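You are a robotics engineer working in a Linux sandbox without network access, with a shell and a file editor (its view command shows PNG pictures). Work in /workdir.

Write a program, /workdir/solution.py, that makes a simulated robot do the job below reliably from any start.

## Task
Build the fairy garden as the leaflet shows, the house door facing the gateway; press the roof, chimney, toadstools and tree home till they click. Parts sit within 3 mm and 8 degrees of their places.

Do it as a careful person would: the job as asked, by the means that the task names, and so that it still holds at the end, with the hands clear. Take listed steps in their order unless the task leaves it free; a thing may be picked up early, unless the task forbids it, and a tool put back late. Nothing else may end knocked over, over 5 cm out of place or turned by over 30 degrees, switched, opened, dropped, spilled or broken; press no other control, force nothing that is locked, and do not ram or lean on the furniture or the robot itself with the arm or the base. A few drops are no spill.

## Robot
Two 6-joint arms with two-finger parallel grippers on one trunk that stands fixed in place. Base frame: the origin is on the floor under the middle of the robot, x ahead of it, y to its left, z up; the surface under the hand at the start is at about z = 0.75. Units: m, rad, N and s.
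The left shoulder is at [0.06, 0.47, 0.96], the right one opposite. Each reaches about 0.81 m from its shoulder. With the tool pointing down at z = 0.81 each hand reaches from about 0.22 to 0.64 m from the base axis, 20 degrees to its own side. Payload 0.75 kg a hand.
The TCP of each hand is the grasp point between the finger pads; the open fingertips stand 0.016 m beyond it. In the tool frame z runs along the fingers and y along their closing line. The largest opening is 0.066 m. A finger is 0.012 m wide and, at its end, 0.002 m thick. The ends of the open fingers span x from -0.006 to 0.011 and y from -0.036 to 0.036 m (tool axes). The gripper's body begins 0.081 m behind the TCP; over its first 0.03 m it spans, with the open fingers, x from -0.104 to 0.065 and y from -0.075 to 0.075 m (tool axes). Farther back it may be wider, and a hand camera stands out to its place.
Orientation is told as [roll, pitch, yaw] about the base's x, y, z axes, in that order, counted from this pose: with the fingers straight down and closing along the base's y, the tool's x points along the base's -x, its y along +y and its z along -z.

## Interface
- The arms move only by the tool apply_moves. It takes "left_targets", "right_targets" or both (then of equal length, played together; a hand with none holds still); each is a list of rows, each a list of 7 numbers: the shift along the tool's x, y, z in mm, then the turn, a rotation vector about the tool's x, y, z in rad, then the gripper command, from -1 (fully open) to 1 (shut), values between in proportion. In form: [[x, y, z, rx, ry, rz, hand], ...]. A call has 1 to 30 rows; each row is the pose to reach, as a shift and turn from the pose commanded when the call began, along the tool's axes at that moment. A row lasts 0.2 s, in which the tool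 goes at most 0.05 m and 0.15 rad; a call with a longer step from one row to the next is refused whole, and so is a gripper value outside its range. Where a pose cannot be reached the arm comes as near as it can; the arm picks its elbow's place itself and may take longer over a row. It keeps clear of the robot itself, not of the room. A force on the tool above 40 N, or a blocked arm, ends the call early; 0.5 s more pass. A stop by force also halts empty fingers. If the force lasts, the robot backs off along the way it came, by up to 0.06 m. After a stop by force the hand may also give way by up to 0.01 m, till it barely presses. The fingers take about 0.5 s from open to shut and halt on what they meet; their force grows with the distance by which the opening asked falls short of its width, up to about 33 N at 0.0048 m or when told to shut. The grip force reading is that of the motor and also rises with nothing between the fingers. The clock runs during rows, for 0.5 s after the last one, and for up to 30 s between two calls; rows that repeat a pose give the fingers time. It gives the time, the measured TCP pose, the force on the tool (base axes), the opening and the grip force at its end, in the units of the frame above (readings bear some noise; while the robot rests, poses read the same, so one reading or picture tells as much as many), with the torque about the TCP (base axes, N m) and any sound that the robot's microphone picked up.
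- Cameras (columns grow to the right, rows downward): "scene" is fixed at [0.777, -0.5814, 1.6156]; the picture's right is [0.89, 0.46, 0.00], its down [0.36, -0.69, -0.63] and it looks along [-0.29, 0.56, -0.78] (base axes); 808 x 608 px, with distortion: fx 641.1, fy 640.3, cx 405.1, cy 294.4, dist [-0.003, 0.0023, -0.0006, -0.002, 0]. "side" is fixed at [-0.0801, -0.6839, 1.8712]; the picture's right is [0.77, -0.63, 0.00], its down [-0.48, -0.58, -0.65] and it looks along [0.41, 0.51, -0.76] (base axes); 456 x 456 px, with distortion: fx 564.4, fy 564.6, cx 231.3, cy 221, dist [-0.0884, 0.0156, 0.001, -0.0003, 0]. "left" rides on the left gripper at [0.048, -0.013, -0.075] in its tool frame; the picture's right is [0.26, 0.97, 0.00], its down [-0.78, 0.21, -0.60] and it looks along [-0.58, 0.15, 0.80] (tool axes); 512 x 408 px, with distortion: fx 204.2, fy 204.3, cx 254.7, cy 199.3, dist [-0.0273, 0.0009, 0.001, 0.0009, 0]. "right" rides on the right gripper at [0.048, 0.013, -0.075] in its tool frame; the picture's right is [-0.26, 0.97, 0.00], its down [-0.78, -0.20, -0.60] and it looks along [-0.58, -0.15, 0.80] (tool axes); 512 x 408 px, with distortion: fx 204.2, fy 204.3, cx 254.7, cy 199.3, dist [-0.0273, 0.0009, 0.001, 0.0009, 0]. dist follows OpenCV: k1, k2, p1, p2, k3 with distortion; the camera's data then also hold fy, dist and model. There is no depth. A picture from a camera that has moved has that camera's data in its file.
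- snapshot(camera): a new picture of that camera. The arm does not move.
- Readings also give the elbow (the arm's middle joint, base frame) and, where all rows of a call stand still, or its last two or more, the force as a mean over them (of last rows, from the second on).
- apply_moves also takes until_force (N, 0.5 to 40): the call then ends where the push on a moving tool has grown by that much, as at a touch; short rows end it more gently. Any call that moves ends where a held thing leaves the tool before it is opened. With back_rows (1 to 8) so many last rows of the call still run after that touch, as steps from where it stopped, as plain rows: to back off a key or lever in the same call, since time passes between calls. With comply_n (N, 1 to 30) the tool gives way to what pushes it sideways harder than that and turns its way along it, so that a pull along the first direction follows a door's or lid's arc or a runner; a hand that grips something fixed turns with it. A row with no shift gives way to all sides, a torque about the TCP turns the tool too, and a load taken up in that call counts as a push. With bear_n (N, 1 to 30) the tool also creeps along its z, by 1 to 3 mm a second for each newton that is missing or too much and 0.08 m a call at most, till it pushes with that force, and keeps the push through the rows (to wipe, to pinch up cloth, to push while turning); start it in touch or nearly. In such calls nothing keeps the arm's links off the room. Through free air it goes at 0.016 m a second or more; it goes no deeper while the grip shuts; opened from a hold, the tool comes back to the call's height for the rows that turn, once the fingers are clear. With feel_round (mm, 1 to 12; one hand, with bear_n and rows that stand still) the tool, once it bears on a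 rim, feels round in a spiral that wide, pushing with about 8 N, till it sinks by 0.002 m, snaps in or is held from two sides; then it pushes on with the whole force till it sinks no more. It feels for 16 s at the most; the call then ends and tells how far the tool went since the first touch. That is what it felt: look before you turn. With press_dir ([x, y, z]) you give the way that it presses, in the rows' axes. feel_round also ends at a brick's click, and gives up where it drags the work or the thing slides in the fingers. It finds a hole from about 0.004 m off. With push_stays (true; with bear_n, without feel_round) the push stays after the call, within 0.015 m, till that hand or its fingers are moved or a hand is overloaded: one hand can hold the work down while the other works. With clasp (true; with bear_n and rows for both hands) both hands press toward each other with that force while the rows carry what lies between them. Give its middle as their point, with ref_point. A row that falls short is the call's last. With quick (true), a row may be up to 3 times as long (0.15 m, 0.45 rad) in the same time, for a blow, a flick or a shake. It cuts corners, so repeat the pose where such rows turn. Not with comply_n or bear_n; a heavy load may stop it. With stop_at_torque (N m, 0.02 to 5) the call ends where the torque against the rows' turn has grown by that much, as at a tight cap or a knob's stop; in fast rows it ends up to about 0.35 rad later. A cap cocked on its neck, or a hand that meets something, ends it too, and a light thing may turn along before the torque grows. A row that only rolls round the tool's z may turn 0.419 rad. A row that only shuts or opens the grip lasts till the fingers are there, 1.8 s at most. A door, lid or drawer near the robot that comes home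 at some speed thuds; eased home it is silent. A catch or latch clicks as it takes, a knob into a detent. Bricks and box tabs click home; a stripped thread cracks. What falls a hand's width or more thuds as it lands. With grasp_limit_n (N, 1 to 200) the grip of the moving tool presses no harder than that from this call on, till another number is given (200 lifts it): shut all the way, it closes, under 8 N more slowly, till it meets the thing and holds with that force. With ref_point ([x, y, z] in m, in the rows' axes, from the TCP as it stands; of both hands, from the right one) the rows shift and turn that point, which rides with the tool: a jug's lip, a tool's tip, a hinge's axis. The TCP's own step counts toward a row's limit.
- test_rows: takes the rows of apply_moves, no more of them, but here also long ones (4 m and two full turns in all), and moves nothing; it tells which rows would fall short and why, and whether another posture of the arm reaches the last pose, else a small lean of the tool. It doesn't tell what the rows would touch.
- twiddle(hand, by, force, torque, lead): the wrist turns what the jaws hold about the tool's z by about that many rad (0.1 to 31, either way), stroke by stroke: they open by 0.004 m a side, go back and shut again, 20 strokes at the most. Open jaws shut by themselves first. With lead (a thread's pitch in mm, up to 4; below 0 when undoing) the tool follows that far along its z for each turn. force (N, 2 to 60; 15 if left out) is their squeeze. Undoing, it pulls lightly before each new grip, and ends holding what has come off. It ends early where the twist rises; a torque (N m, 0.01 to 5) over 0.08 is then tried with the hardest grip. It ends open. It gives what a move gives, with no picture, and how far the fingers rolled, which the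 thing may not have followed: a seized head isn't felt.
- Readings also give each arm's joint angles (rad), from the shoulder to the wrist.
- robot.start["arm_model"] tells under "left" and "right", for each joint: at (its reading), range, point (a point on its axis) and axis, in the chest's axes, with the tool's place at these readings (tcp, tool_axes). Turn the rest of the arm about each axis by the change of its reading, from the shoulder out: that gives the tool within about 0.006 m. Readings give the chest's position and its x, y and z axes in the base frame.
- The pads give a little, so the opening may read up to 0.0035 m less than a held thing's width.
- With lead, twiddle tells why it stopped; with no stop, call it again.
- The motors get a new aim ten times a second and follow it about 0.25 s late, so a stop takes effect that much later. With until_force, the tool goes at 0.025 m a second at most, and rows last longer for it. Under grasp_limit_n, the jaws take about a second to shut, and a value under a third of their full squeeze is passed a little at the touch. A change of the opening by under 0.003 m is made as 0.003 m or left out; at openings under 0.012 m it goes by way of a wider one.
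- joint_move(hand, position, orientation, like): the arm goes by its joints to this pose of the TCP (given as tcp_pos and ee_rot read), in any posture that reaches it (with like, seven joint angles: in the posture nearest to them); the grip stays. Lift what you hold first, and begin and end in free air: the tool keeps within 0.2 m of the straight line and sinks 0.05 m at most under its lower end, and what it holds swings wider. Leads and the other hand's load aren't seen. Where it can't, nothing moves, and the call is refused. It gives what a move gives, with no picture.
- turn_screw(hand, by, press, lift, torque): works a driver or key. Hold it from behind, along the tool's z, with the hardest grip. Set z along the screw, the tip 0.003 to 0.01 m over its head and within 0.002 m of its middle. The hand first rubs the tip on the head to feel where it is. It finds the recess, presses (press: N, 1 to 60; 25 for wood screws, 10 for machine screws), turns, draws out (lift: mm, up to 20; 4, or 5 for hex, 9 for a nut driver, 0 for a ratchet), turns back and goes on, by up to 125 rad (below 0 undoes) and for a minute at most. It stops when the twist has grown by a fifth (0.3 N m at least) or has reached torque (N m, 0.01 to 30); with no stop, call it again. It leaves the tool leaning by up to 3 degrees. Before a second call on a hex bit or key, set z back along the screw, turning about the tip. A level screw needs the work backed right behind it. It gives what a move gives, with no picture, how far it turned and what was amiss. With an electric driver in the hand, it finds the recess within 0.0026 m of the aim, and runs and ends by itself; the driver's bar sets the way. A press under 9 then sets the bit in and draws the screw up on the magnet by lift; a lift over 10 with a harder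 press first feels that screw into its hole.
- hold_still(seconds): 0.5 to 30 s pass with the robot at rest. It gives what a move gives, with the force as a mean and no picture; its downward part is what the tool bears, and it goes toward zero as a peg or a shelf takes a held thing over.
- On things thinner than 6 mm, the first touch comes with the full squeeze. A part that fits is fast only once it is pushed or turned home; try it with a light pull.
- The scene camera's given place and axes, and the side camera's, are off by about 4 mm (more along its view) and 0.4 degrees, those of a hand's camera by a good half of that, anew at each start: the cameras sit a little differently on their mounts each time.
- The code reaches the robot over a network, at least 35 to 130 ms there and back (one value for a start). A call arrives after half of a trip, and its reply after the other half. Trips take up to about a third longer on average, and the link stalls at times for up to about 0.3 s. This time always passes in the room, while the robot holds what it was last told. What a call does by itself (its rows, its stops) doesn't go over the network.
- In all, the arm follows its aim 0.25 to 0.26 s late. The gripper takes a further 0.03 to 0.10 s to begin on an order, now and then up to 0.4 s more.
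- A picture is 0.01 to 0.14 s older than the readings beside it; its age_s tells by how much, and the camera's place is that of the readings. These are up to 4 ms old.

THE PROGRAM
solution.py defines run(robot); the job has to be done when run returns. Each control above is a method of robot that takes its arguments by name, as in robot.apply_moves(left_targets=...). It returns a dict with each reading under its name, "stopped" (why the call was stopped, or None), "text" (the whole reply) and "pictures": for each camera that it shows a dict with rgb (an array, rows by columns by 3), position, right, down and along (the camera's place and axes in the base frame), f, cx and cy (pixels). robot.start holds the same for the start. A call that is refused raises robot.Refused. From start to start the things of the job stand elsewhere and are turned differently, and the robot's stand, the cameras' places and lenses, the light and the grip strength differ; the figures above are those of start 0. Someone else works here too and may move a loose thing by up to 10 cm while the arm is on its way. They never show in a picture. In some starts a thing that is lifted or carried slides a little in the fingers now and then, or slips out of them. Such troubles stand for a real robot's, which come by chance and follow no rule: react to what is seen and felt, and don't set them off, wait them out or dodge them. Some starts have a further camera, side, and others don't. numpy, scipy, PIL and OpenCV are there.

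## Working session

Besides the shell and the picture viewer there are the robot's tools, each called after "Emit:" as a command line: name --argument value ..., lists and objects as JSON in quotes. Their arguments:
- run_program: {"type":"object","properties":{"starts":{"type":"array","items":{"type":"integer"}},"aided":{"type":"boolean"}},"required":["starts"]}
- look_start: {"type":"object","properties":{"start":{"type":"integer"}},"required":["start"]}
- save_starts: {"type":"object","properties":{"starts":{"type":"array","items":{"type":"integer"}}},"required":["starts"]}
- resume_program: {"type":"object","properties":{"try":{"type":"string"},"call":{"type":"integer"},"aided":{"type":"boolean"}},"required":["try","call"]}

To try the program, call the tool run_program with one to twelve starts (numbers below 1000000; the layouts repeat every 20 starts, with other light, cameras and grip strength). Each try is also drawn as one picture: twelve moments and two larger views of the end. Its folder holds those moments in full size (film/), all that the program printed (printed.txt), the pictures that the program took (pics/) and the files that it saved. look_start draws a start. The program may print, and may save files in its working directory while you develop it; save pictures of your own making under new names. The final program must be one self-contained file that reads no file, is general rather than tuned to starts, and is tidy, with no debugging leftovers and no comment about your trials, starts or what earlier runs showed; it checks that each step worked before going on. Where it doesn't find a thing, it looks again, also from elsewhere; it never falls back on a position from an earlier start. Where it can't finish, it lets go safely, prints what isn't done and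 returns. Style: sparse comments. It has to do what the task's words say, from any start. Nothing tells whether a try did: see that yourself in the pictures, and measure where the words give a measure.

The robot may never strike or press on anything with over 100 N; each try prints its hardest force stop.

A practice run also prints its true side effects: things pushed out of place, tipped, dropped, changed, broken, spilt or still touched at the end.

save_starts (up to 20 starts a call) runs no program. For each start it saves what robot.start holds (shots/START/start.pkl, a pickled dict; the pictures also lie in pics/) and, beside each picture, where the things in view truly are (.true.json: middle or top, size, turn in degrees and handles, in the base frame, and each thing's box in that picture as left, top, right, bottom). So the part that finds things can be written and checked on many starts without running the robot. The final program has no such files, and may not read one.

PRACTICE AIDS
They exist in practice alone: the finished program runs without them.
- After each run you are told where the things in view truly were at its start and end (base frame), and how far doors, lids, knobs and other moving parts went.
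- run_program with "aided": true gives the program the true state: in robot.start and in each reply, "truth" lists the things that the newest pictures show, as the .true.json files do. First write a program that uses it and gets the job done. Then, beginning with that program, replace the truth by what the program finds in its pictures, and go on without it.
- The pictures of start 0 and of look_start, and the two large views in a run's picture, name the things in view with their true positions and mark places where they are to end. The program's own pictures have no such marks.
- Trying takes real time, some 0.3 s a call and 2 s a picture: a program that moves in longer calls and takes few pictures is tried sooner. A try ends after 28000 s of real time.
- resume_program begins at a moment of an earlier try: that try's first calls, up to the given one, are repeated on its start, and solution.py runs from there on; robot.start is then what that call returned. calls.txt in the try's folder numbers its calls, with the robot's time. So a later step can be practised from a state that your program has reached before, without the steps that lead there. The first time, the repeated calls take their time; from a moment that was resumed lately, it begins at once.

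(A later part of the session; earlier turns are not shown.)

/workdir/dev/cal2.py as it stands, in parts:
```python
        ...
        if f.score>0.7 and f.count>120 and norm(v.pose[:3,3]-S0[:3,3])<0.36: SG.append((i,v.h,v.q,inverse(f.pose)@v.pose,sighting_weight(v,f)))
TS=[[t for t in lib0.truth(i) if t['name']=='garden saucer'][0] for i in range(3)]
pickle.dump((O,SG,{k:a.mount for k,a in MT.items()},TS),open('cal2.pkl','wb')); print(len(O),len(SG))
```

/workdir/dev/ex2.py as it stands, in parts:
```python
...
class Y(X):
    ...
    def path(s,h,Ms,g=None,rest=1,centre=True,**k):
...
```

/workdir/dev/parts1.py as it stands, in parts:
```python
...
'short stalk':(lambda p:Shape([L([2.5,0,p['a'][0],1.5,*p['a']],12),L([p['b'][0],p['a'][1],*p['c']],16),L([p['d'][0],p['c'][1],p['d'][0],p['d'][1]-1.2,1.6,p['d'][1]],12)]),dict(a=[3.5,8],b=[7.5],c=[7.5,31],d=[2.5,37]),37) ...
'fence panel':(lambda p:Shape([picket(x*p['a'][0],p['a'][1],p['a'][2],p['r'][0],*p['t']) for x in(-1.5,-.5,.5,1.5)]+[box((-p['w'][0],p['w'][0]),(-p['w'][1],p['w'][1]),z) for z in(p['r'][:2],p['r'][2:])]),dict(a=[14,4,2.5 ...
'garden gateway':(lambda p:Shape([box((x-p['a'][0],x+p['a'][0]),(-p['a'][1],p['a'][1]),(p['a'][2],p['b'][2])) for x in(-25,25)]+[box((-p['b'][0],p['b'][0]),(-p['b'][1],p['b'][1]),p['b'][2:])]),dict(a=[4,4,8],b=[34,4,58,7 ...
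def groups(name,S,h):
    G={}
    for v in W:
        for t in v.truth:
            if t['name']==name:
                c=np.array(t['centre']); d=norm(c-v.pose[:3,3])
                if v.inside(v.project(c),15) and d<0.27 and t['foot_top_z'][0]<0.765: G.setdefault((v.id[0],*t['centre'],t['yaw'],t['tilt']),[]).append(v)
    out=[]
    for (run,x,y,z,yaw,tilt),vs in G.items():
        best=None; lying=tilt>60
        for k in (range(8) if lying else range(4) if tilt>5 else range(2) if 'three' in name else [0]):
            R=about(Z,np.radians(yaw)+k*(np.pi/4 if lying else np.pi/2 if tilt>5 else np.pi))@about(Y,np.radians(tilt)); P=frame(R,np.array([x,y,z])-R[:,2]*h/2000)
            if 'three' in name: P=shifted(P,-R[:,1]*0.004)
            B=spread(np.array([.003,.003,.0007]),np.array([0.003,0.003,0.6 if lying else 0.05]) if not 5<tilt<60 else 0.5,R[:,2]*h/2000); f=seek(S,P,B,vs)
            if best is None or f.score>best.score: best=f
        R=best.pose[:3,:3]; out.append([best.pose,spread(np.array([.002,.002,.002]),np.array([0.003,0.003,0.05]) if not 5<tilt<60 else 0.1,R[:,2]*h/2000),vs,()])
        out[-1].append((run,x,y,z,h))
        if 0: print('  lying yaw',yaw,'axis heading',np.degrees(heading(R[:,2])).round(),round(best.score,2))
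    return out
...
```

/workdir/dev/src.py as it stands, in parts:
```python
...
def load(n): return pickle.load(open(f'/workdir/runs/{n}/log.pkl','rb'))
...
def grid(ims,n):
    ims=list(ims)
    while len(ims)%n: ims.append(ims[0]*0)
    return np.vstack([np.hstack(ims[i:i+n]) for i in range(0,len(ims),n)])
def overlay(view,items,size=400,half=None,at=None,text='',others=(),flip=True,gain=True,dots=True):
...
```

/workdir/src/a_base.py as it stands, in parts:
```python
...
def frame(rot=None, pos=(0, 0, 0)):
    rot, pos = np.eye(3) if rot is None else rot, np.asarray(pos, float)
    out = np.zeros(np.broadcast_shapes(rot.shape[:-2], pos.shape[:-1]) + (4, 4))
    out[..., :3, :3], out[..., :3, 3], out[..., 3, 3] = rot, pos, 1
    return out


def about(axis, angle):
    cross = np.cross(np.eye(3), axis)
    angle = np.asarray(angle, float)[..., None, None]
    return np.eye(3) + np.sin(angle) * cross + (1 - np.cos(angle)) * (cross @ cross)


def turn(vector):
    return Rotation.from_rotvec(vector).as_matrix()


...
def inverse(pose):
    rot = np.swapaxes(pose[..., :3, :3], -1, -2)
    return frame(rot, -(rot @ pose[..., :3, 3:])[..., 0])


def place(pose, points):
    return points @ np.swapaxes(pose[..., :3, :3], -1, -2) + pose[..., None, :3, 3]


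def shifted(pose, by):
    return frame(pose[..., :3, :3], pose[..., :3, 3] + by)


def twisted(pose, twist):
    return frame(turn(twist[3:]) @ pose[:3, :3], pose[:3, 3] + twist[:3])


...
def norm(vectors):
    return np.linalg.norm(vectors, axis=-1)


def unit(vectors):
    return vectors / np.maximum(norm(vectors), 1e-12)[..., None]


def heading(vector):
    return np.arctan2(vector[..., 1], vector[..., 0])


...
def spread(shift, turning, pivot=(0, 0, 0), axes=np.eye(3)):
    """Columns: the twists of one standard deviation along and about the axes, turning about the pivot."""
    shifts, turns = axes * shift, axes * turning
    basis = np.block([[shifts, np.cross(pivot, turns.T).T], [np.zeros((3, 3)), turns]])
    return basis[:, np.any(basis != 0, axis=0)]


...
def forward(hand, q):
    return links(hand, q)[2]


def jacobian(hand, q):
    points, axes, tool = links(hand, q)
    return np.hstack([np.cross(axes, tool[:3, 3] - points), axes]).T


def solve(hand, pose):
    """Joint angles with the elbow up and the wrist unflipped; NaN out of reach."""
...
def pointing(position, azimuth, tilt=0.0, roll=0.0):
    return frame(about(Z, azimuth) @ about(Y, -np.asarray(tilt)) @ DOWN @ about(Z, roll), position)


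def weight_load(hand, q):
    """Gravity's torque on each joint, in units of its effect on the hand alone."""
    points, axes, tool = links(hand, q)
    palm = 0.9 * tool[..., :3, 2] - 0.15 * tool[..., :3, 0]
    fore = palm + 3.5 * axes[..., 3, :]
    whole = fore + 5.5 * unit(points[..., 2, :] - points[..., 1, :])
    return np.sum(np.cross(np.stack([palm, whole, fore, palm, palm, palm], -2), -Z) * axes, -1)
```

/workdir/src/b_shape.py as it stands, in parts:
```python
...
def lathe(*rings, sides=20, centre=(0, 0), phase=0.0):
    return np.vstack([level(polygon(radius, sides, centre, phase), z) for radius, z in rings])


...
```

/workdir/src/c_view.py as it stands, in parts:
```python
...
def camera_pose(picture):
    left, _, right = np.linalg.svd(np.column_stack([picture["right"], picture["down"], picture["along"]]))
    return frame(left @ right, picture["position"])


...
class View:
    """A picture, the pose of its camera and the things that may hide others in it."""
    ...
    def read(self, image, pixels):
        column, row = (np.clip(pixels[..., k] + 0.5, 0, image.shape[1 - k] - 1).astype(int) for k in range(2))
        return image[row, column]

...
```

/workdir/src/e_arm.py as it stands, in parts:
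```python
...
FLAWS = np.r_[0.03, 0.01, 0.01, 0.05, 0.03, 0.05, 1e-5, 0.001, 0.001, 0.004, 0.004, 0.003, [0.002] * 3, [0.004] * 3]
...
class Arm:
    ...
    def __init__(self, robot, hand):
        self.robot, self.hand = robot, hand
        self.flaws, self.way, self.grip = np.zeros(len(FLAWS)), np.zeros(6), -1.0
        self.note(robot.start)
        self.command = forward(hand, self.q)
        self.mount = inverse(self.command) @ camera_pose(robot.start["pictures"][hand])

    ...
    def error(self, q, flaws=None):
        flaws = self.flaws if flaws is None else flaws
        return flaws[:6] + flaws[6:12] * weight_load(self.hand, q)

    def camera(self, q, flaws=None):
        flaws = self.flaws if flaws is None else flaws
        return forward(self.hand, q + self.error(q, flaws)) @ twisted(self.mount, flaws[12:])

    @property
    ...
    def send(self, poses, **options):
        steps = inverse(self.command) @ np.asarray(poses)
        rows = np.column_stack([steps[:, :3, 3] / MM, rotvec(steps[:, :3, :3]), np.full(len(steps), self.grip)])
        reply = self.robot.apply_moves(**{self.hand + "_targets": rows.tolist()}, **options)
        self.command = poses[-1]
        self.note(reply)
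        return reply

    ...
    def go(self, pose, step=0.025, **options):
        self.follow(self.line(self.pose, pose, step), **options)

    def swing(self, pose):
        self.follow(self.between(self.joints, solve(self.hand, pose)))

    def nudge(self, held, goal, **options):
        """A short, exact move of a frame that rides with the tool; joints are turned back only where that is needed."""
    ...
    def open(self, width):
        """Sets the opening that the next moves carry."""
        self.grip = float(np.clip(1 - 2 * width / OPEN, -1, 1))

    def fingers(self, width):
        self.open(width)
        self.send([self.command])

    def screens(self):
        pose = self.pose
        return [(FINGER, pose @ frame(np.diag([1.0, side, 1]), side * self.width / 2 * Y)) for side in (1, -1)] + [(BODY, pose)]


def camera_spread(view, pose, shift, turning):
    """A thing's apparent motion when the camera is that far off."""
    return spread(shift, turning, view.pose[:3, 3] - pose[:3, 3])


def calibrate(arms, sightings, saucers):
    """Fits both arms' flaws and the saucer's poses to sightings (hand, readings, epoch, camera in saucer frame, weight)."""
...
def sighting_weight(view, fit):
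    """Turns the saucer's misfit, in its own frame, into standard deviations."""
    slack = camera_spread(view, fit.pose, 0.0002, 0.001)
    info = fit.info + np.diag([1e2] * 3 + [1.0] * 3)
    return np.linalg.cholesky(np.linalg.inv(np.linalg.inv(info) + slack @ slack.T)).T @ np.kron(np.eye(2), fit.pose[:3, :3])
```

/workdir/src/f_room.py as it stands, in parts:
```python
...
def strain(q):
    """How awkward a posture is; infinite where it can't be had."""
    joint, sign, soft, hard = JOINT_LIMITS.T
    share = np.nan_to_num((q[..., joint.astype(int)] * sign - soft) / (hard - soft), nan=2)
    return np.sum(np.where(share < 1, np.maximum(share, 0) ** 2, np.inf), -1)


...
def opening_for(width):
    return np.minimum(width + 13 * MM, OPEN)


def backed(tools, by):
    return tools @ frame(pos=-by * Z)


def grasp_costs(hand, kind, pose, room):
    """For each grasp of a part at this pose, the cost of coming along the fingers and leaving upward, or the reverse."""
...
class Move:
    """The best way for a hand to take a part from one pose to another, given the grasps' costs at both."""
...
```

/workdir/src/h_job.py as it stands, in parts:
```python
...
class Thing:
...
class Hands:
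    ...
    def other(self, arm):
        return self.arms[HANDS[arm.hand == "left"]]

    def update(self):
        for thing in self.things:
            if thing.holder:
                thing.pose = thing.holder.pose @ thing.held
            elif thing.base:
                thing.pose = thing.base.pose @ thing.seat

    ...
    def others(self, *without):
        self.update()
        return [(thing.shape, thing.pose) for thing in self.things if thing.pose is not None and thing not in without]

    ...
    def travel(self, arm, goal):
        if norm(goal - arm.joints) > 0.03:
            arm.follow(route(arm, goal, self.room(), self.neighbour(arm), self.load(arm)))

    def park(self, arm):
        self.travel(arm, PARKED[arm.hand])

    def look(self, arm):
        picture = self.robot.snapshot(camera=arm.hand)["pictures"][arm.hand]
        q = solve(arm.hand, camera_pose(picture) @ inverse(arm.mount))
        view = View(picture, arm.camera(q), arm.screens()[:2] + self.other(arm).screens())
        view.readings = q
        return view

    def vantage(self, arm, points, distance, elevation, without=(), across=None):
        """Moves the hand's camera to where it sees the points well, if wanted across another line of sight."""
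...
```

```bash
cd /workdir/src; python - <<'E'
s=open('e_arm.py').read()
s=s.replace('''        self.flaws, self.way, self.grip = np.zeros(len(FLAWS)), np.zeros(6), -1.0
''','''        self.flaws, self.bias, self.way, self.grip = np.zeros(len(FLAWS)), np.zeros(6), np.zeros(6), -1.0
''')
s=s.replace('''        flaws = self.flaws if flaws is None else flaws
        return flaws[:6] + flaws[6:12] * weight_load(self.hand, q)

    def camera(self, q, flaws=None):
        flaws = self.flaws if flaws is None else flaws
        return forward(self.hand, q + self.error(q, flaws)) @ twisted(self.mount, flaws[12:])
''','''        flaws, bias = (self.flaws, self.bias) if flaws is None else (flaws, 0)
        return bias + flaws[:6] + flaws[6:12] * weight_load(self.hand, q)

    def camera(self, q, flaws=None):
        mount = twisted(self.mount, (self.flaws if flaws is None else flaws)[12:])
        return forward(self.hand, q + self.error(q, flaws)) @ mount

    def correct(self, change):
        """Takes note that, about here, the tool truly is at change @ pose."""
        slope = jacobian(self.hand, self.joints)
        self.bias = self.bias + np.linalg.solve(slope, gap(self.pose, change @ self.pose))
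''')
open('e_arm.py','w').write(s)
s=open('h_job.py').read()
s=s.replace('''        if norm(goal - arm.joints) > 0.03:
''','''        if norm(goal - arm.joints) > 0.03:
            arm.bias = np.zeros(6)
''')
open('h_job.py','w').write(s)
E
cat > i_build.py <<'E'


class Builder(Hands):
    def locate(self, arm):
        """A picture, with the arm's place corrected by the saucer in it."""
        view, pose = self.look(arm), self.saucer.pose
        fit = seek(SAUCER, pose, camera_spread(view, pose, 0.002, 0.008), [view], self.others(self.saucer))
        if fit.score > 0.4:
            arm.correct(pose @ inverse(fit.pose))
            view.pose, view.screens[:2] = arm.camera(view.readings), arm.screens()[:2]
        return view

    def refit(self, thing, views, shift, turning, axes=np.eye(3)):
        basis = spread(np.multiply(shift, MM), np.radians(turning), thing.middle - thing.pose[:3, 3], axes)
        return seek(thing.shape, thing.pose, basis, views, self.others(thing))

    def pick(self, part, move):
        arm = self.arms[move.hand]
        self.park(self.other(arm))
        arm.open(OPEN)
        self.travel(arm, solve(arm.hand, backed(part.pose @ move.grasp, BACK)))
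        part.pose = self.refit(part, [self.look(arm)], (5, 5, 1.5), (0.4, 0.4, 0 if part.kind.round and part.pose[2, 2] > 0.99 else 6)).pose
        tool = part.pose @ move.grasp
        arm.open(opening_for(move.width))
        arm.go(backed(tool, 0.012), step=0.012)
        arm.nudge(np.eye(4), backed(tool, 0.005))
        arm.nudge(np.eye(4), tool)
        off = gap(np.eye(4), inverse(tool) @ arm.pose)
        arm.fingers(0)
        part.holder, part.held = arm, inverse(move.grasp @ twisted(np.eye(4), off * (1, 0, 1, 0, 1, 0)))
        arm.go(shifted(arm.pose, 0.025 * Z), step=0.012)
        print("  pick", part.name, "off", off * 1000, "width", arm.width, move.width)

    def sight(self, arm, part, watching):
        views = [self.locate(a) for a in [arm, self.other(arm)][:1 + watching]]
        self.update()
        fit = self.refit(part, views, (2, 0.7, 2), (1, 3, 1), arm.pose[:3, :3])
        print("  in hand", round(fit.score, 2), gap(part.held, inverse(arm.pose) @ fit.pose) * 1000)
        part.held = inverse(arm.pose) @ fit.pose

    def insert(self, part, goal, depth):
        arm, watcher = part.holder, self.other(part.holder)
        self.travel(arm, solve(arm.hand, shifted(goal, (depth + 0.011) * Z) @ inverse(part.held)))
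        self.update()
        points = place(goal, lathe((0.008, depth + 0.003), (0.008, depth + 0.012), (0.02, depth + 0.003), sides=6))
        watching = self.vantage(watcher, points, 0.15, 0.5, [part], goal[:3, 3] - arm.camera(arm.q)[:3, 3])
        self.sight(arm, part, watching)
        for height in (5, 3, 2, 1.5):
            arm.nudge(part.held, shifted(goal, (depth + height * MM) * Z))
            off = gap(goal, arm.pose @ part.held)
            print("  at", height, off * 1000)
            if height < 5 and norm(off[:2]) < 0.7 * MM:
                break
        for height in (depth / 2, -0.002):
            arm.nudge(part.held, shifted(goal, height * Z), learn=0)
            print("  in", gap(goal, arm.pose @ part.held) * 1000, arm.force)
E
cd ../dev; cat > rec.py <<'E'
from src import *
import src
def strip(r):
    r=dict(r); r['pictures']={c:{k:v for k,v in p.items() if k!='rgb'} for c,p in r.get('pictures',{}).items()}; return r
class Rec:
    def __init__(s,robot): s.r=robot; s.start=robot.start; s.log=[]; s.last=robot.start; s.tag=''; s.extra={}; s.Refused=robot.Refused; s.truth=robot.start.get('truth'); s.known={}; s.base=0; s.keys=set(robot.start); s.learn(robot.start)
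    def learn(s,r):
        if r.get('truth'):
            s.truth=r['truth']
    def __getattr__(s,name):
        def call(**k):
            r=getattr(s.r,name)(**k)
            if 'clock' in r: s.last=strip(r)
            s.learn(r)
            s.log.append(dict(name=name,k=k,r=strip(r),last=s.last,tag=s.tag))
            if r.get('stopped'): print(s.base+len(s.log),'STOP',r['stopped'])
            for key in r:
                if key not in s.keys and key!='truth': print('   #',s.base+len(s.log),key,r[key])
            return r
        return call
    def dump(s): pickle.dump((s.start,s.log),open('log.pkl','wb')); pickle.dump(s.extra,open('extra.pkl','wb'))
def okq(q): return (q[...,2]>0.45)&(q[...,2]<2.6)&(q[...,1]<1.2)&(q[...,4]>0.3)&(q[...,4]<2.1)&(np.abs(q[...,3])<2.0)&(np.abs(q[...,5])<2.8)
def look_pose(arm,point,dist,az,tilt,lean=0.25):
    M=pointing(np.zeros(3),az,tilt); ray=np.array([-np.sin(lean),0,np.cos(lean)])
    return shifted(M,point-place(M,arm.mount[:3,3]+ray*dist)[...,0,:])
def snap(R,arm):
    p=R.snapshot(camera=arm.hand)['pictures'][arm.hand]; q=solve(arm.hand,camera_pose(p)@inverse(arm.mount)); v=View(p,arm.camera(q),arm.screens()[:2]); v.q=q; return v
def home(h): return pointing([0.3,0.36 if h=='left' else -0.36,0.98],-0.4 if h=='left' else 0.4,0.1)
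def calib(R,arms,S,hands=HANDS,sg=None,views=((0.3,0,0.3,0.2),(0.26,0.9,0.5,0.2),(0.26,-0.9,0.5,0.2),(0.22,-0.4,0.3,0.45),(0.22,0.5,0.3,0.45),(0.32,0,0.55,0.3))):
    sg=sg or []; ep=len(S)-1
    for h in hands:
        a=arms[h]; a.bias=np.zeros(6); n=0; c=S[-1][:3,3]+[0,0,0.03]; az0=heading(c-SHOULDER[h])
        for d,az,tilt,lean in views:
            for extra in np.arange(0,0.6,0.05):
                M=look_pose(a,c+unit((SHOULDER[h]-c)*[1,1,0])*extra*0.2,d,az0+az,tilt+extra*0.3,lean)
                if okq(solve(h,M)) and M[2,3]>0.86: break
            else: continue
            a.swing(M); v=snap(R,a); f=seek(SAUCER,S[-1],camera_spread(v,S[-1],*((0.008,0.05) if n==0 else (0.004,0.015))),[v])
            if f.score>0.6 and f.count>60: n+=1; sg.append((h,v.q,ep,inverse(f.pose)@v.pose,sighting_weight(v,f))); S,r=calibrate(arms,sg,S)
        a.go(shifted(a.pose,[0,0,0.02])); a.swing(home(h)); print(h,n,a.flaws*1000)
    return S,sg
def tru(R,name): return [t for t in R.truth if t['name']==name][0]
def tpose(t,z=TABLE): return frame(about(Z,np.radians(t['yaw'])),[*t['centre'][:2],z])
TRUE={'round stone':'round stepping stone','square stone':'square stepping stone','three-sided stone':'three-sided stepping stone','house':'pot house','roof':'house roof','chimney':'chimney','tall stalk':'tall stalk','short stalk':'short stalk','red cap':'red toadstool cap','orange cap':'orange toadstool cap','flower pot':'little flower pot','gateway':'garden gateway','fence':'fence panel'}
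SHEET=[]
def watch_seek(R):
    old=src.seek
    def seek(shape,start,basis,views,others=(),**k):
        f=old(shape,start,basis,views,others,**k)
        for v in views[:3]:
            if shape is not SAUCER or 1: SHEET.append(overlay(v,[(shape,f.pose)],270,text=f'{R.base+len(R.log)} {R.tag} {f.score:.2f} n{f.count} s{f.surprise:.1f}',others=others))
        return f
    src.seek=seek
def sheet(name):
    if SHEET: cv2.imwrite(name+'.jpg',grid(SHEET,6)[...,::-1],[1,90]); SHEET.clear()
E
cat > exp1.py <<'E'
from rec import *
def rel(R,name):
    try:
        s=tru(R,'garden saucer'); S=tpose(s); return [(place(inverse(S),np.array(t['centre']))[0].round(4)*1000,t['yaw']-s['yaw'],t['tilt'],t['foot_top_z']) for t in R.truth if t['name']==TRUE[name if name in TRUE else 'fence'] and norm(np.array(t['centre'][:2])-s['centre'][:2])<0.13]
    except IndexError: return None
def setup(R):
    B=Builder(R); T0=list(R.truth); arms=B.arms
    for h in HANDS: arms[h].swing(home(h))
    R.snapshot(camera='scene'); T0=list(R.truth)
    S,sg=calib(R,arms,[tpose(tru(R,'garden saucer'))]); B.saucer=Thing('saucer',SAUCER,S[0]); B.things.append(B.saucer); B.sg=sg
    fences=[t for t in T0 if t['name']=='fence panel']; B.by={'saucer':B.saucer}
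    for name,kind,*_ in STEPS:
        t=fences.pop(0) if 'fence' in name else next((t for t in T0 if t['name']==TRUE.get(name)),None)
        P=None if t is None else tpose(t,t['foot_top_z'][0])
        if t and t['tilt']>5: P=None
        if 'three' in name: P=P@frame(pos=(0,-0.004,0))
        th=Thing(name,kind.shape,P,kind); B.things.append(th); B.by[name]=th
    return B
def direct(B,part,goal):
    room=B.room(part); return min((Move(h,part.kind,grasp_costs(h,part.kind,part.pose,room),grasp_costs(h,part.kind,shifted(goal,0.002*Z),room),goal) for h in HANDS),key=lambda m:m.cost)
def put(B,part,goal):
    arm=part.holder; B.travel(arm,solve(arm.hand,shifted(goal,0.02*Z)@inverse(part.held))); arm.go(shifted(goal,0.005*Z)@inverse(part.held)); arm.nudge(part.held,shifted(goal,-0.001*Z),learn=0); release(B,part); part.pose=goal
def release(B,part):
    arm=part.holder; B.update(); arm.fingers(opening_for(arm.width+0.002)); part.holder=None; arm.go(backed(arm.pose,BACK),step=0.012)
def drag(B,to):
    S=B.saucer.pose; d=unit(np.r_[to,TABLE]-S[:3,3]); arm=B.arms['left']; az=heading(d); best=None
    for flip,tilt in product((1,-1),np.arange(-0.5,0.6,0.1)):
        g=inverse(S)@pointing(S[:3,3]+d*0.1234+Z*0.0325,az+flip*np.pi/2,tilt)@frame(pos=(-PAD,0,0.002-TIP)); E=frame(S[:3,:3],np.r_[to,TABLE])
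        c=strain(solve('left',S@g))+strain(solve('left',E@g))+3*tilt**2
        if best is None or c<best[0]: best=(c,g,E)
    c,g,E=best; print('drag',c); B.park(B.arms['right']); arm.open(OPEN); B.travel(arm,solve('left',backed(S@g,0.04))); B.locate(arm); arm.open(0.022); arm.go(backed(S@g,0.01)); arm.nudge(np.eye(4),S@g); arm.fingers(0); print('rim',arm.width,gap(S@g,arm.pose)*1000)
    held=inverse(arm.pose)@S; arm.go(E@inverse(held),step=0.015,learn=0); print('drag end',gap(E,arm.pose@held)*1000,arm.force,arm.width); B.saucer.pose=frame(S[:3,:3],[*(arm.pose@held)[:2,3],TABLE]); arm.fingers(0.022); arm.go(backed(arm.pose,0.05)); B.park(arm)
    return S
E
cat > /workdir/solution.py <<'E'
import sys; sys.path.insert(0,'/workdir/dev')
from exp1 import *
def run(robot):
    R=Rec(robot)
    try: main(R)
    finally: R.dump(); sheet('last')
def main(R):
    B=setup(R); watch_seek(R); arms=B.arms
    cap=B.by['red cap']; R.tag='cap'; goal=frame(pos=(0.33,-0.33,TABLE)); m=direct(B,cap,goal); print('cap',m.hand,m.cost); B.pick(cap,m); put(B,cap,m.goal)
    R.tag='drag'; S0=drag(B,np.array([0.37,0.01])); R.snapshot(camera='scene'); print(tru(R,'garden saucer'),B.saucer.pose[:3,3])
    S,sg=calib(R,arms,[S0,B.saucer.pose],sg=B.sg,views=((0.2,0,0.3,0.3),(0.2,1.2,0.5,0.3),(0.2,-1.2,0.5,0.3))); B.saucer.pose=S[1]; print(S[1][:3,3],np.degrees(heading(S[1][:3,0]))); sheet('drag')
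    for name,kind,base,spot,depth,click in STEPS:
        part=B.by[name]
        if part.pose is None or 'cap' in name: continue
        R.tag=name; goal=B.by[base].pose@spot; t=time.process_time(); m=direct(B,part,goal); print(name,m.hand,round(m.cost,2),'tilt',np.degrees(np.arctan2(m.grasp[0,2],-m.grasp[2,2])).round(),'t',round(time.process_time()-t,2),'call',len(R.log))
        if m.cost>BLOCKED: continue
        B.pick(part,m); arm=part.holder; B.insert(part,m.goal,depth*MM); R.snapshot(camera='scene'); print('  truth',rel(R,name))
        for k in range(1,6):
            if k>2 and not click: break
            arm.send([shifted(arm.command,-0.002*Z),shifted(arm.command,-0.004*Z)]); print('  push',gap(m.goal,arm.pose@part.held)*1000,arm.force)
        arm.send([shifted(arm.command,0.004*k*Z*0.8)]); release(B,part); part.base,part.seat=B.by[base],inverse(B.by[base].pose)@m.goal
        views=[B.locate(a) for a in arms.values()]; f=B.refit(part,views,(1.5,1.5,3),(2,2,0 if kind.round else 3)); print('  seen',round(f.score,2),gap(m.goal,f.pose)*1000,'truth',rel(R,name)); sheet(name.replace(' ','_')); B.park(B.other(arm))
E
cd /workdir; python -c "import solution"
```

```text
(no output)
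```

Emit:
run_program --starts '[0]' --aided true

```text
start 0: the program crashed; ended at 272 s after 158 calls; force stops 0; side effects: none; picture: runs/011_start0/film.png
truly, at the start (base frame, m): garden saucer middle [0.539, 0.013, 0.767], turned -94.0 degrees; pot house middle [0.506, -0.404, 0.777], turned -88.0 degrees; round stepping stone middle [0.436, -0.342, 0.758], turned 97.0 degrees; square stepping stone middle [0.556, -0.168, 0.758], turned -123.0 degrees; three-sided stepping stone middle [0.507, -0.161, 0.758], turned 79.0 degrees; little flower pot middle [0.708, -0.285, 0.769], turned 154.0 degrees; fence panel middle [0.422, 0.335, 0.78], turned -93.0 degrees; fence panel middle [0.467, 0.333, 0.78], turned -93.0 degrees; fence panel middle [0.512, 0.331, 0.78], turned -93.0 degrees; garden gateway middle [0.557, 0.329, 0.798], turned -93.0 degrees; house roof middle [0.426, -0.239, 0.768], turned 21.0 degrees; chimney middle [0.354, 0.378, 0.756], turned 162.0 degrees; tall stalk middle [0.626, 0.196, 0.757], turned 53.0 degrees; red toadstool cap middle [0.358, -0.066, 0.76], turned -125.0 degrees; short stalk middle [0.628, 0.397, 0.757], turned -4.0 degrees; orange toadstool cap middle [0.268, -0.263, 0.759], turned -140.0 degrees
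truly, at the end (base frame, m): garden saucer middle [0.399, 0.019, 0.767], turned -94.0 degrees; pot house middle [0.506, -0.431, 0.777], turned -91.0 degrees; round stepping stone middle [0.403, 0.042, 0.783], turned 55.0 degrees; square stepping stone middle [0.366, 0.043, 0.779], turned -94.0 degrees; three-sided stepping stone middle [0.332, 0.027, 0.779], turned 26.0 degrees; little flower pot middle [0.708, -0.285, 0.769], turned 154.0 degrees; fence panel middle [0.422, 0.335, 0.78], turned -93.0 degrees; fence panel middle [0.467, 0.333, 0.78], turned -93.0 degrees; fence panel middle [0.512, 0.331, 0.78], turned -93.0 degrees; garden gateway middle [0.557, 0.329, 0.798], turned -93.0 degrees; house roof middle [0.426, -0.239, 0.768], turned 21.0 degrees; chimney middle [0.354, 0.378, 0.756], turned 162.0 degrees; tall stalk middle [0.626, 0.196, 0.757], turned 53.0 degrees; short stalk middle [0.628, 0.397, 0.757], turned -4.0 degrees; orange toadstool cap middle [0.268, -0.263, 0.759], turned -140.0 degrees; blossom tree middle [0.659, 0.266, 0.763], turned -9.0 degrees
low a turn about the tool's z of [4.712, -1.396]
   # 150 right joints allow a turn about the tool's z of [4.712, -1.222]
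   # 151 right joints allow a turn about the tool's z of [4.712, -1.222]
   # 152 left_mean force [1.52, -0.86, 0.3]
   # 152 right_mean force [-4.02, -0.41, 1.41]
   # 152 right joints allow a turn about the tool's z of [4.712, -1.222]
   # 153 right joints allow a turn about the tool's z of [4.712, -1.396]
  pick house off [ 0.12  0.69  0.51  2.67  2.31 -0.47] width 0.0461 0.046
154 STOP stopped in row 4 (right hand): the held thing left the tool; the commanded pose is now the measured one
   # 154 right joints allow a turn about the tool's z of [4.363, -1.571]
   # 154 stopped in row 4 (right hand) the held thing left the tool; the commanded pose is now the measured one
   # 155 left joints allow a turn about the tool's z of [4.538, -1.571]
   # 156 taken 
   # 157 taken 
  in hand 0.02 [ 0.94  0.05  0.25 -0.26 -0.33 -0.1 ]
Traceback (most recent call last):
  File "solution.py", line 5, in run
    try: main(R)
         ~~~~^^^
  File "solution.py", line 17, in main
    B.pick(part,m); arm=part.holder; B.insert(part,m.goal,depth*MM); R.snapshot(camera='scene'); print('  truth',rel(R,name))
                                     ~~~~~~~~^^^^^^^^^^^^^^^^^^^^^^
  File "/workdir/src/i_build.py", line 49, in insert
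    arm.nudge(part.held, shifted(goal, (depth + height * MM) * Z))
    ~~~~~~~~~^^^^^^^^^^^^^^^^^^^^^^^^^^^^^^^^^^^^^^^^^^^^^^^^^^^^^
  File "/workdir/src/e_arm.py", line 110, in nudge
    self.follow(self.joints + best[1][None], **{"ease": (0.6, 0.9, 1), **options})
    ~~~~~~~~~~~^^^^^^^^^^^^^^^^^^^^^^^^^^^^^^^^^^^^^^^^^^^^^^^^^^^^^^^^^^^^^^^^^^^
  File "/workdir/src/e_arm.py", line 76, in follow
    self.send(poses[k:k + 30])
    ~~~~~~~~~^^^^^^^^^^^^^^^^^
  File "/workdir/src/e_arm.py", line 59, in send
    reply = self.robot.apply_moves(**{self.hand + "_targets": rows.tolist()}, **options)
  File "/workdir/dev/rec.py", line 12, in call
    r=getattr(s.r,name)(**k)
Refused: row 1 steps farther than a row can; nothing moved
```

```bash
cd /workdir/runs/011_start0; grep -v "joints allow\|taken\|mean force" printed.txt | cut -c1-260 | head -90; ls
```

```text
left 6 [ 1.81 -1.72  0.89 -7.41 16.01 19.2  -0.    0.22  0.02  0.86 -1.17  0.    1.01  0.13 -0.55 -2.19  2.27  0.05]
right 6 [ -1.96   3.9   -1.51   4.92  11.72 -25.97   0.    -0.09  -0.07  -0.39  -0.19  -0.    -1.92   0.65   1.42  -2.16  -1.87  -0.38]
cap right 0.048738787165873494
  pick red cap off [-0.97 -0.41 -1.01  0.38 -2.1  -0.9 ] width 0.0386 0.04
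drag 0.0480876582038522
rim 0.0061 [ 0.6  -1.16  1.15  2.17 -1.21  8.17]
drag end [ 28.59  14.07   2.28  -1.81 -16.99  34.91] [10.6 -4.3 -1.5] 0.0058
{'name': 'garden saucer', 'centre': [0.399, 0.019, 0.767], 'size': [0.254, 0.254, 0.035], 'yaw': -94.0, 'tilt': 0, 'foot_top_z': [0.75, 0.785]} [0.4  0.02 0.75]
left 3 [ 2.17 -2.32 -0.57 -7.66 15.05 16.78 -0.    0.44  0.12  0.11  0.99  0.    0.93 -0.12 -0.94 -2.71  2.66  0.08]
right 3 [ -2.15   4.05   0.8    4.82  13.73 -26.85   0.    -0.11  -0.46   0.16  -2.01  -0.    -1.28   0.52   1.04  -2.56  -3.81  -0.33]
[0.4  0.02 0.75] -93.90299216559364
round stone right 0.14 tilt 15.0 t 0.13 call 70
  pick round stone off [ 0.94  1.41  0.4  -5.76  0.01  1.94] width 0.0229 0.024
  in hand 0.85 [  0.99   0.38   1.19  37.23  57.27 -13.85]
  at 5 [  2.16  -1.37   9.96 -11.69   1.15 -11.06]
  at 3 [ 0.61 -0.5   9.56  1.08  4.58 -0.2 ]
  at 2 [ 0.76 -0.66  9.91  1.26  4.5  -0.49]
  at 1.5 [-0.45  0.28 10.16  5.5   9.9   0.96]
  in [ 0.96  0.67  5.96 14.87 -3.19  3.99] [ 3.2  5.4 -1.6]
  in [ 0.96  1.06  4.37 17.1  -4.16  5.91] [-3.5 -3.4  7. ]
  truth [(array([-25.3,   3.2,  37. ]), 151.0, 5, [0.777, 0.797])]
  push [ 0.9   1.34  4.24 18.03 -4.73  6.07] [-4.8 -6.2  9.7]
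  push [ 0.73  1.6   4.08 19.81 -4.45  5.7 ] [-6.4 -9.  14.2]
  seen 0.79 [  0.27   0.07   2.62 273.45 -72.99  -0.  ] truth [(array([-23.2,   2.4,  33. ]), 149.0, 22, [0.769, 0.797])]
square stone right 0.24 tilt 0.0 t 0.03 call 96
  pick square stone off [-0.06  1.12 -1.3   4.02  1.73  1.59] width 0.0209 0.022
  in hand 0.91 [  1.18   2.1   -5.59 -20.33   6.02  -6.45]
  at 5 [ 1.21 -1.42 13.04 -7.28 -0.99 -1.46]
  at 3 [-0.47 -1.24  8.24  0.8   5.56 -2.62]
  at 2 [ 0.03 -1.06  7.64  2.82  4.31 -1.48]
  at 1.5 [-0.11  0.27 10.58  2.51  8.79 -0.61]
  in [1.18 1.1  5.76 5.39 8.29 1.36] [-3.7 -6.1  2.2]
  in [ 2.25  1.81  5.75  9.84  3.75 -4.43] [-4.1 -8.3  8. ]
  truth [(array([-23.8, -31.7,  38. ]), 0.0, 1, [0.779, 0.797])]
  push [ 2.52  1.98  5.64 11.08  3.34 -4.16] [-5.4 -8.6 11.2]
  push [ 2.67  2.03  5.47 10.99  1.99 -5.19] [ -5.9 -10.5  14. ]
  seen 0.9 [ -0.51  -0.01  -1.18 -28.8   15.65  11.66] truth [(array([-21.6, -34.6,  29. ]), 0.0, 0, [0.771, 0.788])]
three-sided stone right 0.01 tilt 5.0 t 0.04 call 122
  pick three-sided stone off [-0.6  -0.51 -0.69  8.84 -7.19  1.  ] width 0.0232 0.0246
  in hand 0.87 [ 0.52 -0.13  0.35  2.86 19.33 -3.41]
  at 5 [ 0.29  0.76 11.14 -8.71 -5.21  1.45]
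  at 3 [-0.12  0.05  9.25 -9.17 -4.88  2.11]
  in [ 0.65  0.67  5.81 -4.46 -9.91 -5.53] [0.4 1.4 1.2]
  in [  0.42   0.23  -0.14  -4.74 -10.23  -5.74] [ 0.1 -0.1  7. ]
  truth [(array([ -3.3, -67.4,  32. ]), 120.0, 2, [0.773, 0.791])]
  push [  0.53   0.54  -0.24  -3.43 -10.91  -3.62] [-0.9 -1.5 11.8]
  push [  0.58   0.56  -0.34  -2.52 -11.34  -3.53] [-1.2 -2.6 14.7]
  seen 0.88 [ -0.06   0.13  -1.16 -10.54  22.48   1.42] truth [(array([ -3.3, -67.4,  29. ]), 120.0, 0, [0.771, 0.788])]
house right 0.34 tilt -24.0 t 0.08 call 146
  pick house off [ 0.12  0.69  0.51  2.67  2.31 -0.47] width 0.0461 0.046
154 STOP stopped in row 4 (right hand): the held thing left the tool; the commanded pose is now the measured one
   # 154 stopped in row 4 (right hand) the held thing left the tool; the commanded pose is now the measured one
  in hand 0.02 [ 0.94  0.05  0.25 -0.26 -0.33 -0.1 ]
Traceback (most recent call last):
  File "solution.py", line 5, in run
    try: main(R)
         ~~~~^^^
  File "solution.py", line 17, in main
    B.pick(part,m); arm=part.holder; B.insert(part,m.goal,depth*MM); R.snapshot(camera='scene'); print('  truth',rel(R,name))
                                     ~~~~~~~~^^^^^^^^^^^^^^^^^^^^^^
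  File "/workdir/src/i_build.py", line 49, in insert
    arm.nudge(part.held, shifted(goal, (depth + height * MM) * Z))
    ~~~~~~~~~^^^^^^^^^^^^^^^^^^^^^^^^^^^^^^^^^^^^^^^^^^^^^^^^^^^^^
  File "/workdir/src/e_arm.py", line 110, in nudge
    self.follow(self.joints + best[1][None], **{"ease": (0.6, 0.9, 1), **options})
    ~~~~~~~~~~~^^^^^^^^^^^^^^^^^^^^^^^^^^^^^^^^^^^^^^^^^^^^^^^^^^^^^^^^^^^^^^^^^^^
  File "/workdir/src/e_arm.py", line 76, in follow
    self.send(poses[k:k + 30])
    ~~~~~~~~~^^^^^^^^^^^^^^^^^
  File "/workdir/src/e_arm.py", line 59, in send
    reply = self.robot.apply_moves(**{self.hand + "_targets": rows.tolist()}, **options)
  File "/workdir/dev/rec.py", line 12, in call
    r=getattr(s.r,name)(**k)
Refused: row 1 steps farther than a row can; nothing moved
calls.txt
drag.jpg
extra.pkl
film
film.png
last.jpg
log.pkl
pics
printed.txt
round_stone.jpg
solution.py
square_stone.jpg
three-sided_stone.jpg
```

View /workdir/runs/011_start0/film.png

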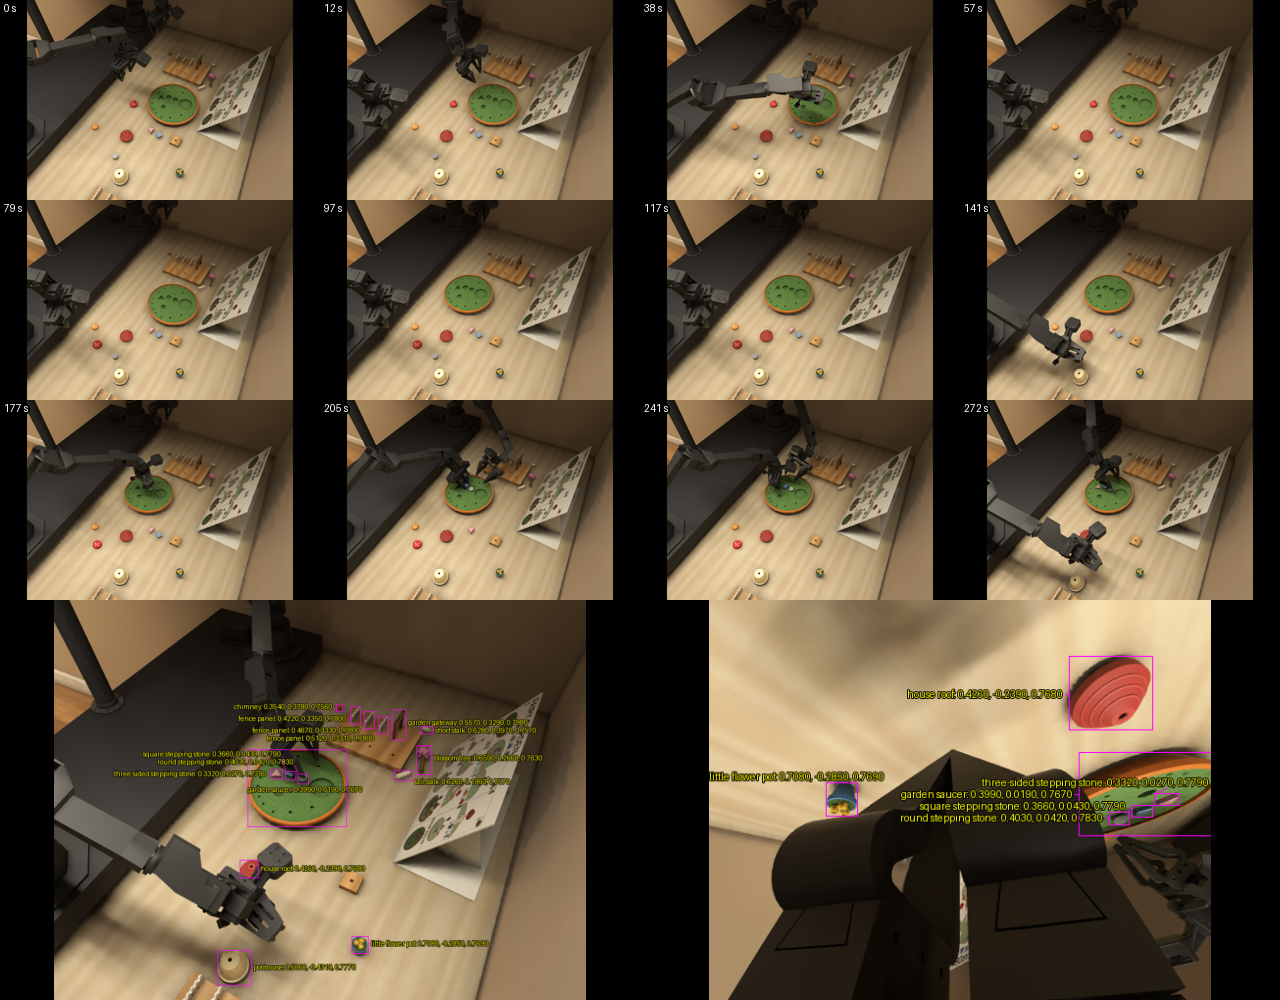

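```bash
cd /workdir/runs/011_start0; python -c "
import cv2,numpy as np
cv2.imwrite('/workdir/v/a.png',np.vstack([cv2.imread(n+'.jpg') for n in ('round_stone','square_stone')]))"; tail -12 calls.txt
```

```text
146 253.5 s apply_moves
147 258.2 s apply_moves
148 258.2 s snapshot
149 260.1 s apply_moves
150 261.3 s apply_moves
151 262.5 s apply_moves
152 264.0 s apply_moves
153 265.8 s apply_moves
154 267.7 s apply_moves
155 271.5 s apply_moves
156 271.6 s snapshot
157 271.7 s snapshot
```

View /workdir/v/a.png

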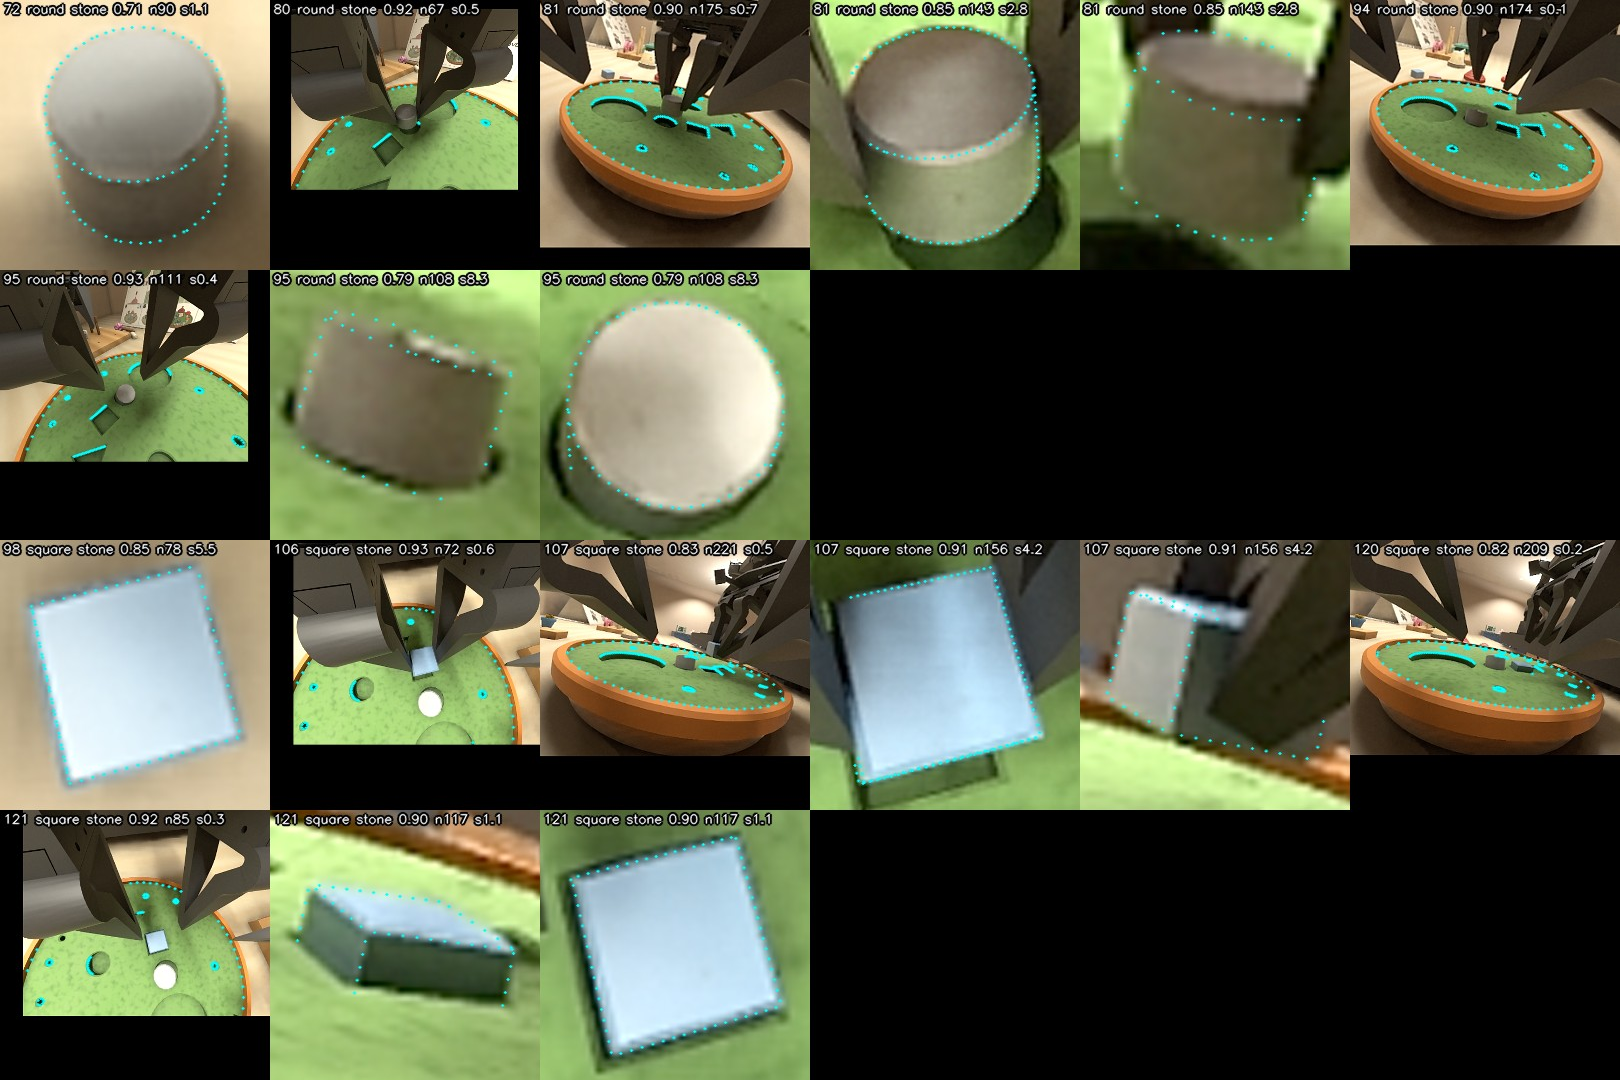

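```bash
cd /workdir/dev; cat > stiff.py <<'E'
from src import *
def state(r,h):
    q=np.delete(r[h+'_joint angles'],2)*((-1,1,1,-1,1,-1) if h=='left' else 1)
    return q,jacobian(h,q).T@np.r_[r[h+'_wrist_force'],r[h+'_moment']]
D=[]
for run in sys.argv[1:]:
    st,log=load(run); prev=st
    for e in log:
        r=e['r']
        if e['name']=='apply_moves' and not r.get('stopped') and not prev.get('stopped'):
            for h in HANDS:
                rows=e['k'].get(h+'_targets')
                if rows is None: continue
                row=np.array(rows[-1]); q0,t0=state(prev,h); q1,t1=state(r,h)
                if norm(row[:3])>300 or q0[4]<0.4 or q1[4]<0.4: continue
                T=forward(h,q0); dc=solve(h,T@frame(turn(row[3:6]),row[:3]*MM))-q0
                if np.isnan(dc).any(): continue
                D.append(np.r_[dc-(q1-q0),t1-t0,norm(row[:3]),norm(row[3:6])])
        if 'clock' in r: prev=r
D=np.array(D); print(len(D))
from an import plot
for j in range(6):
    m=(D[:,12]<30)&(D[:,13]<0.1); x,y=D[m,j],D[m,6+j]; k=-(x@y)/(x@x); k2=-(y@y)/(x@y); print(j,'kp',round(k,1),round(k2,1),'x rms',round(x.std()*1000,1),'res',round((y+k*x).std(),3),'max tau',np.abs(y).max().round(2))
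E
python stiff.py 011_start0; python stiff.py 010_start2 009_start0;  python stiff.py 006_start0; python - <<'E'
from src import *
st,log=load('011_start0')
for i in (151,152,153): print(log[i]['r']['text'][:1500],'\n')
E
```

```text
97
0 kp 19.1 818.3 x rms 3.2 res 0.4 max tau 0.87
1 kp 105.1 451.4 x rms 8.1 res 1.538 max tau 4.98
2 kp 79.5 456.3 x rms 5.3 res 0.937 max tau 2.51
3 kp 16.6 87.8 x rms 4.0 res 0.137 max tau 0.46
4 kp 50.6 155.7 x rms 6.8 res 0.488 max tau 1.59
5 kp 5.0 36.7 x rms 4.8 res 0.061 max tau 0.36
253
0 kp 25.9 2350.7 x rms 1.7 res 0.426 max tau 1.28
1 kp 20.4 962.6 x rms 3.4 res 0.465 max tau 1.67
2 kp 6.4 2951.0 x rms 4.6 res 0.635 max tau 2.55
3 kp -1.4 -784.3 x rms 4.2 res 0.138 max tau 0.62
4 kp 35.8 164.5 x rms 4.9 res 0.328 max tau 1.77
5 kp 1.7 43.2 x rms 4.6 res 0.039 max tau 0.14
79
0 kp 81.3 254.9 x rms 5.7 res 0.709 max tau 3.08
1 kp 52.7 336.3 x rms 7.4 res 0.921 max tau 2.52
2 kp 129.9 329.7 x rms 6.1 res 0.982 max tau 4.24
3 kp 29.2 193.9 x rms 3.3 res 0.24 max tau 0.86
4 kp 102.7 173.0 x rms 6.9 res 0.586 max tau 3.99
5 kp 4.4 73.4 x rms 4.9 res 0.087 max tau 0.32
clock: 264.0
left_tcp_pos: [0.3027, 0.3614, 0.9803]
left_ee_rot: [0.007, -0.115, -0.393]
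left_wrist_force: [2.0, -1.3, -0.9]
left_mean force: [1.52, -0.86, 0.3]
left_moment: [-0.02, -0.04, -0.07]
left_width: 0.0661
left_grasp_force: 0.0
left_joint angles: [0.429, -0.344, 0.0, 2.197, -0.012, 1.175, 0.038]
left_elbow: [0.0189, 0.489, 1.263]
right_tcp_pos: [0.5044, -0.4042, 0.7959]
right_ee_rot: [0.0, -0.417, 1.231]
right_wrist_force: [-4.8, -0.2, 1.6]
right_mean force: [-4.02, -0.41, 1.41]
right_moment: [0.0, -0.03, -0.01]
right_width: 0.0461
right_grasp_force: 32.7
right_joint angles: [-0.024, 0.531, 0.0, 1.815, 0.597, 0.754, -1.689]
right_elbow: [0.2629, -0.4749, 1.1891]
right joints allow a turn about the tool's z of: [4.712, -1.222]
chest position: [-0.0002, 0.0001, 0.9601]
chest axes: [[1.0, 0.0, 0.0], [0.0, 1.0, 0.0], [0.0, 0.0, 1.0]] 

clock: 265.8
left_tcp_pos: [0.3026, 0.3615, 0.9803]
left_ee_rot: [0.007, -0.115, -0.393]
left_wrist_force: [1.6, -0.8, -0.1]
left_moment: [0.01, 0.01, -0.02]
left_width: 0.0661
left_grasp_force: 0.0
left_joint angles: [0.429, -0.344, 0.0, 2.197, -0.012, 1.175, 0.04]
left_elbow: [0.0189, 0.489, 1.263]
right_tcp_pos: [0.504, -0.4034, 0.8195]
right_ee_rot: [0.007, -0.414, 1.237]
right_wrist_force: [0.5, -0.4, -2.0]
right_moment: [0.01, -0.02, 0.0]
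right_width: 0.0461
right_grasp_force: 33.0
right_joint angles: [-0.023, 0.482, 0.0, 1.801, 0.557, 0.815, -1.641]
right_elbow: [0.252, -0.4741, 1.198]
right joints allow a turn about the tool's z of: [4.712, -1.396]
chest position: [-0.0002, 0.0001, 0.9601]
chest axes: [[1.0, 0.0, 0.0], [0.0, 1.0, 0.0], [0.0, 0.0, 1.0]] 

clock: 267.7
left_tcp_pos: [0.3026, 0.3616, 0.9802]
left_ee_rot: [0.007, -0.115, -0.393]
left_wrist_force: [-0.4, 0.6, 0.1]
left_moment: [0.04, 0.07, -0.01]
left_width: 0.0661
left_grasp_force: 0.0
left_joint angles: [0.429, -0.344, 0.0, 2.197, -0.012, 1.175, 0.04]
left_elbow: [0.019, 0.4889, 1.2619]
right_tcp_pos: [0.5298, -0.3314, 0.8521]
right_ee_rot: [0.012, -0.395, 1.239]
right_wrist_force: [-0.5, -0.4, 0.2]
right_moment: [0.0, -0.06, 0.01]
right_width: 0.0
right_grasp_force: 23.5
right_joint angles: [0.145, 0.503, 0.0, 1.621, 0.459, 0.895, -1.367]
right_elbow: [0.255, -0.4421, 1.194]
right joints allow a turn about the tool's z of: [4.363, -1.571]
chest position: [-0.0002, 0.0001, 0.9601]
chest axes: [[1.0, 0.0, 0.0], [0.0, 1.0, 0.0], [0.0, 0.0, 1.0]]
stopped in row 4 (right hand): the held thing left the tool; the commanded pose is now the measured one 
```

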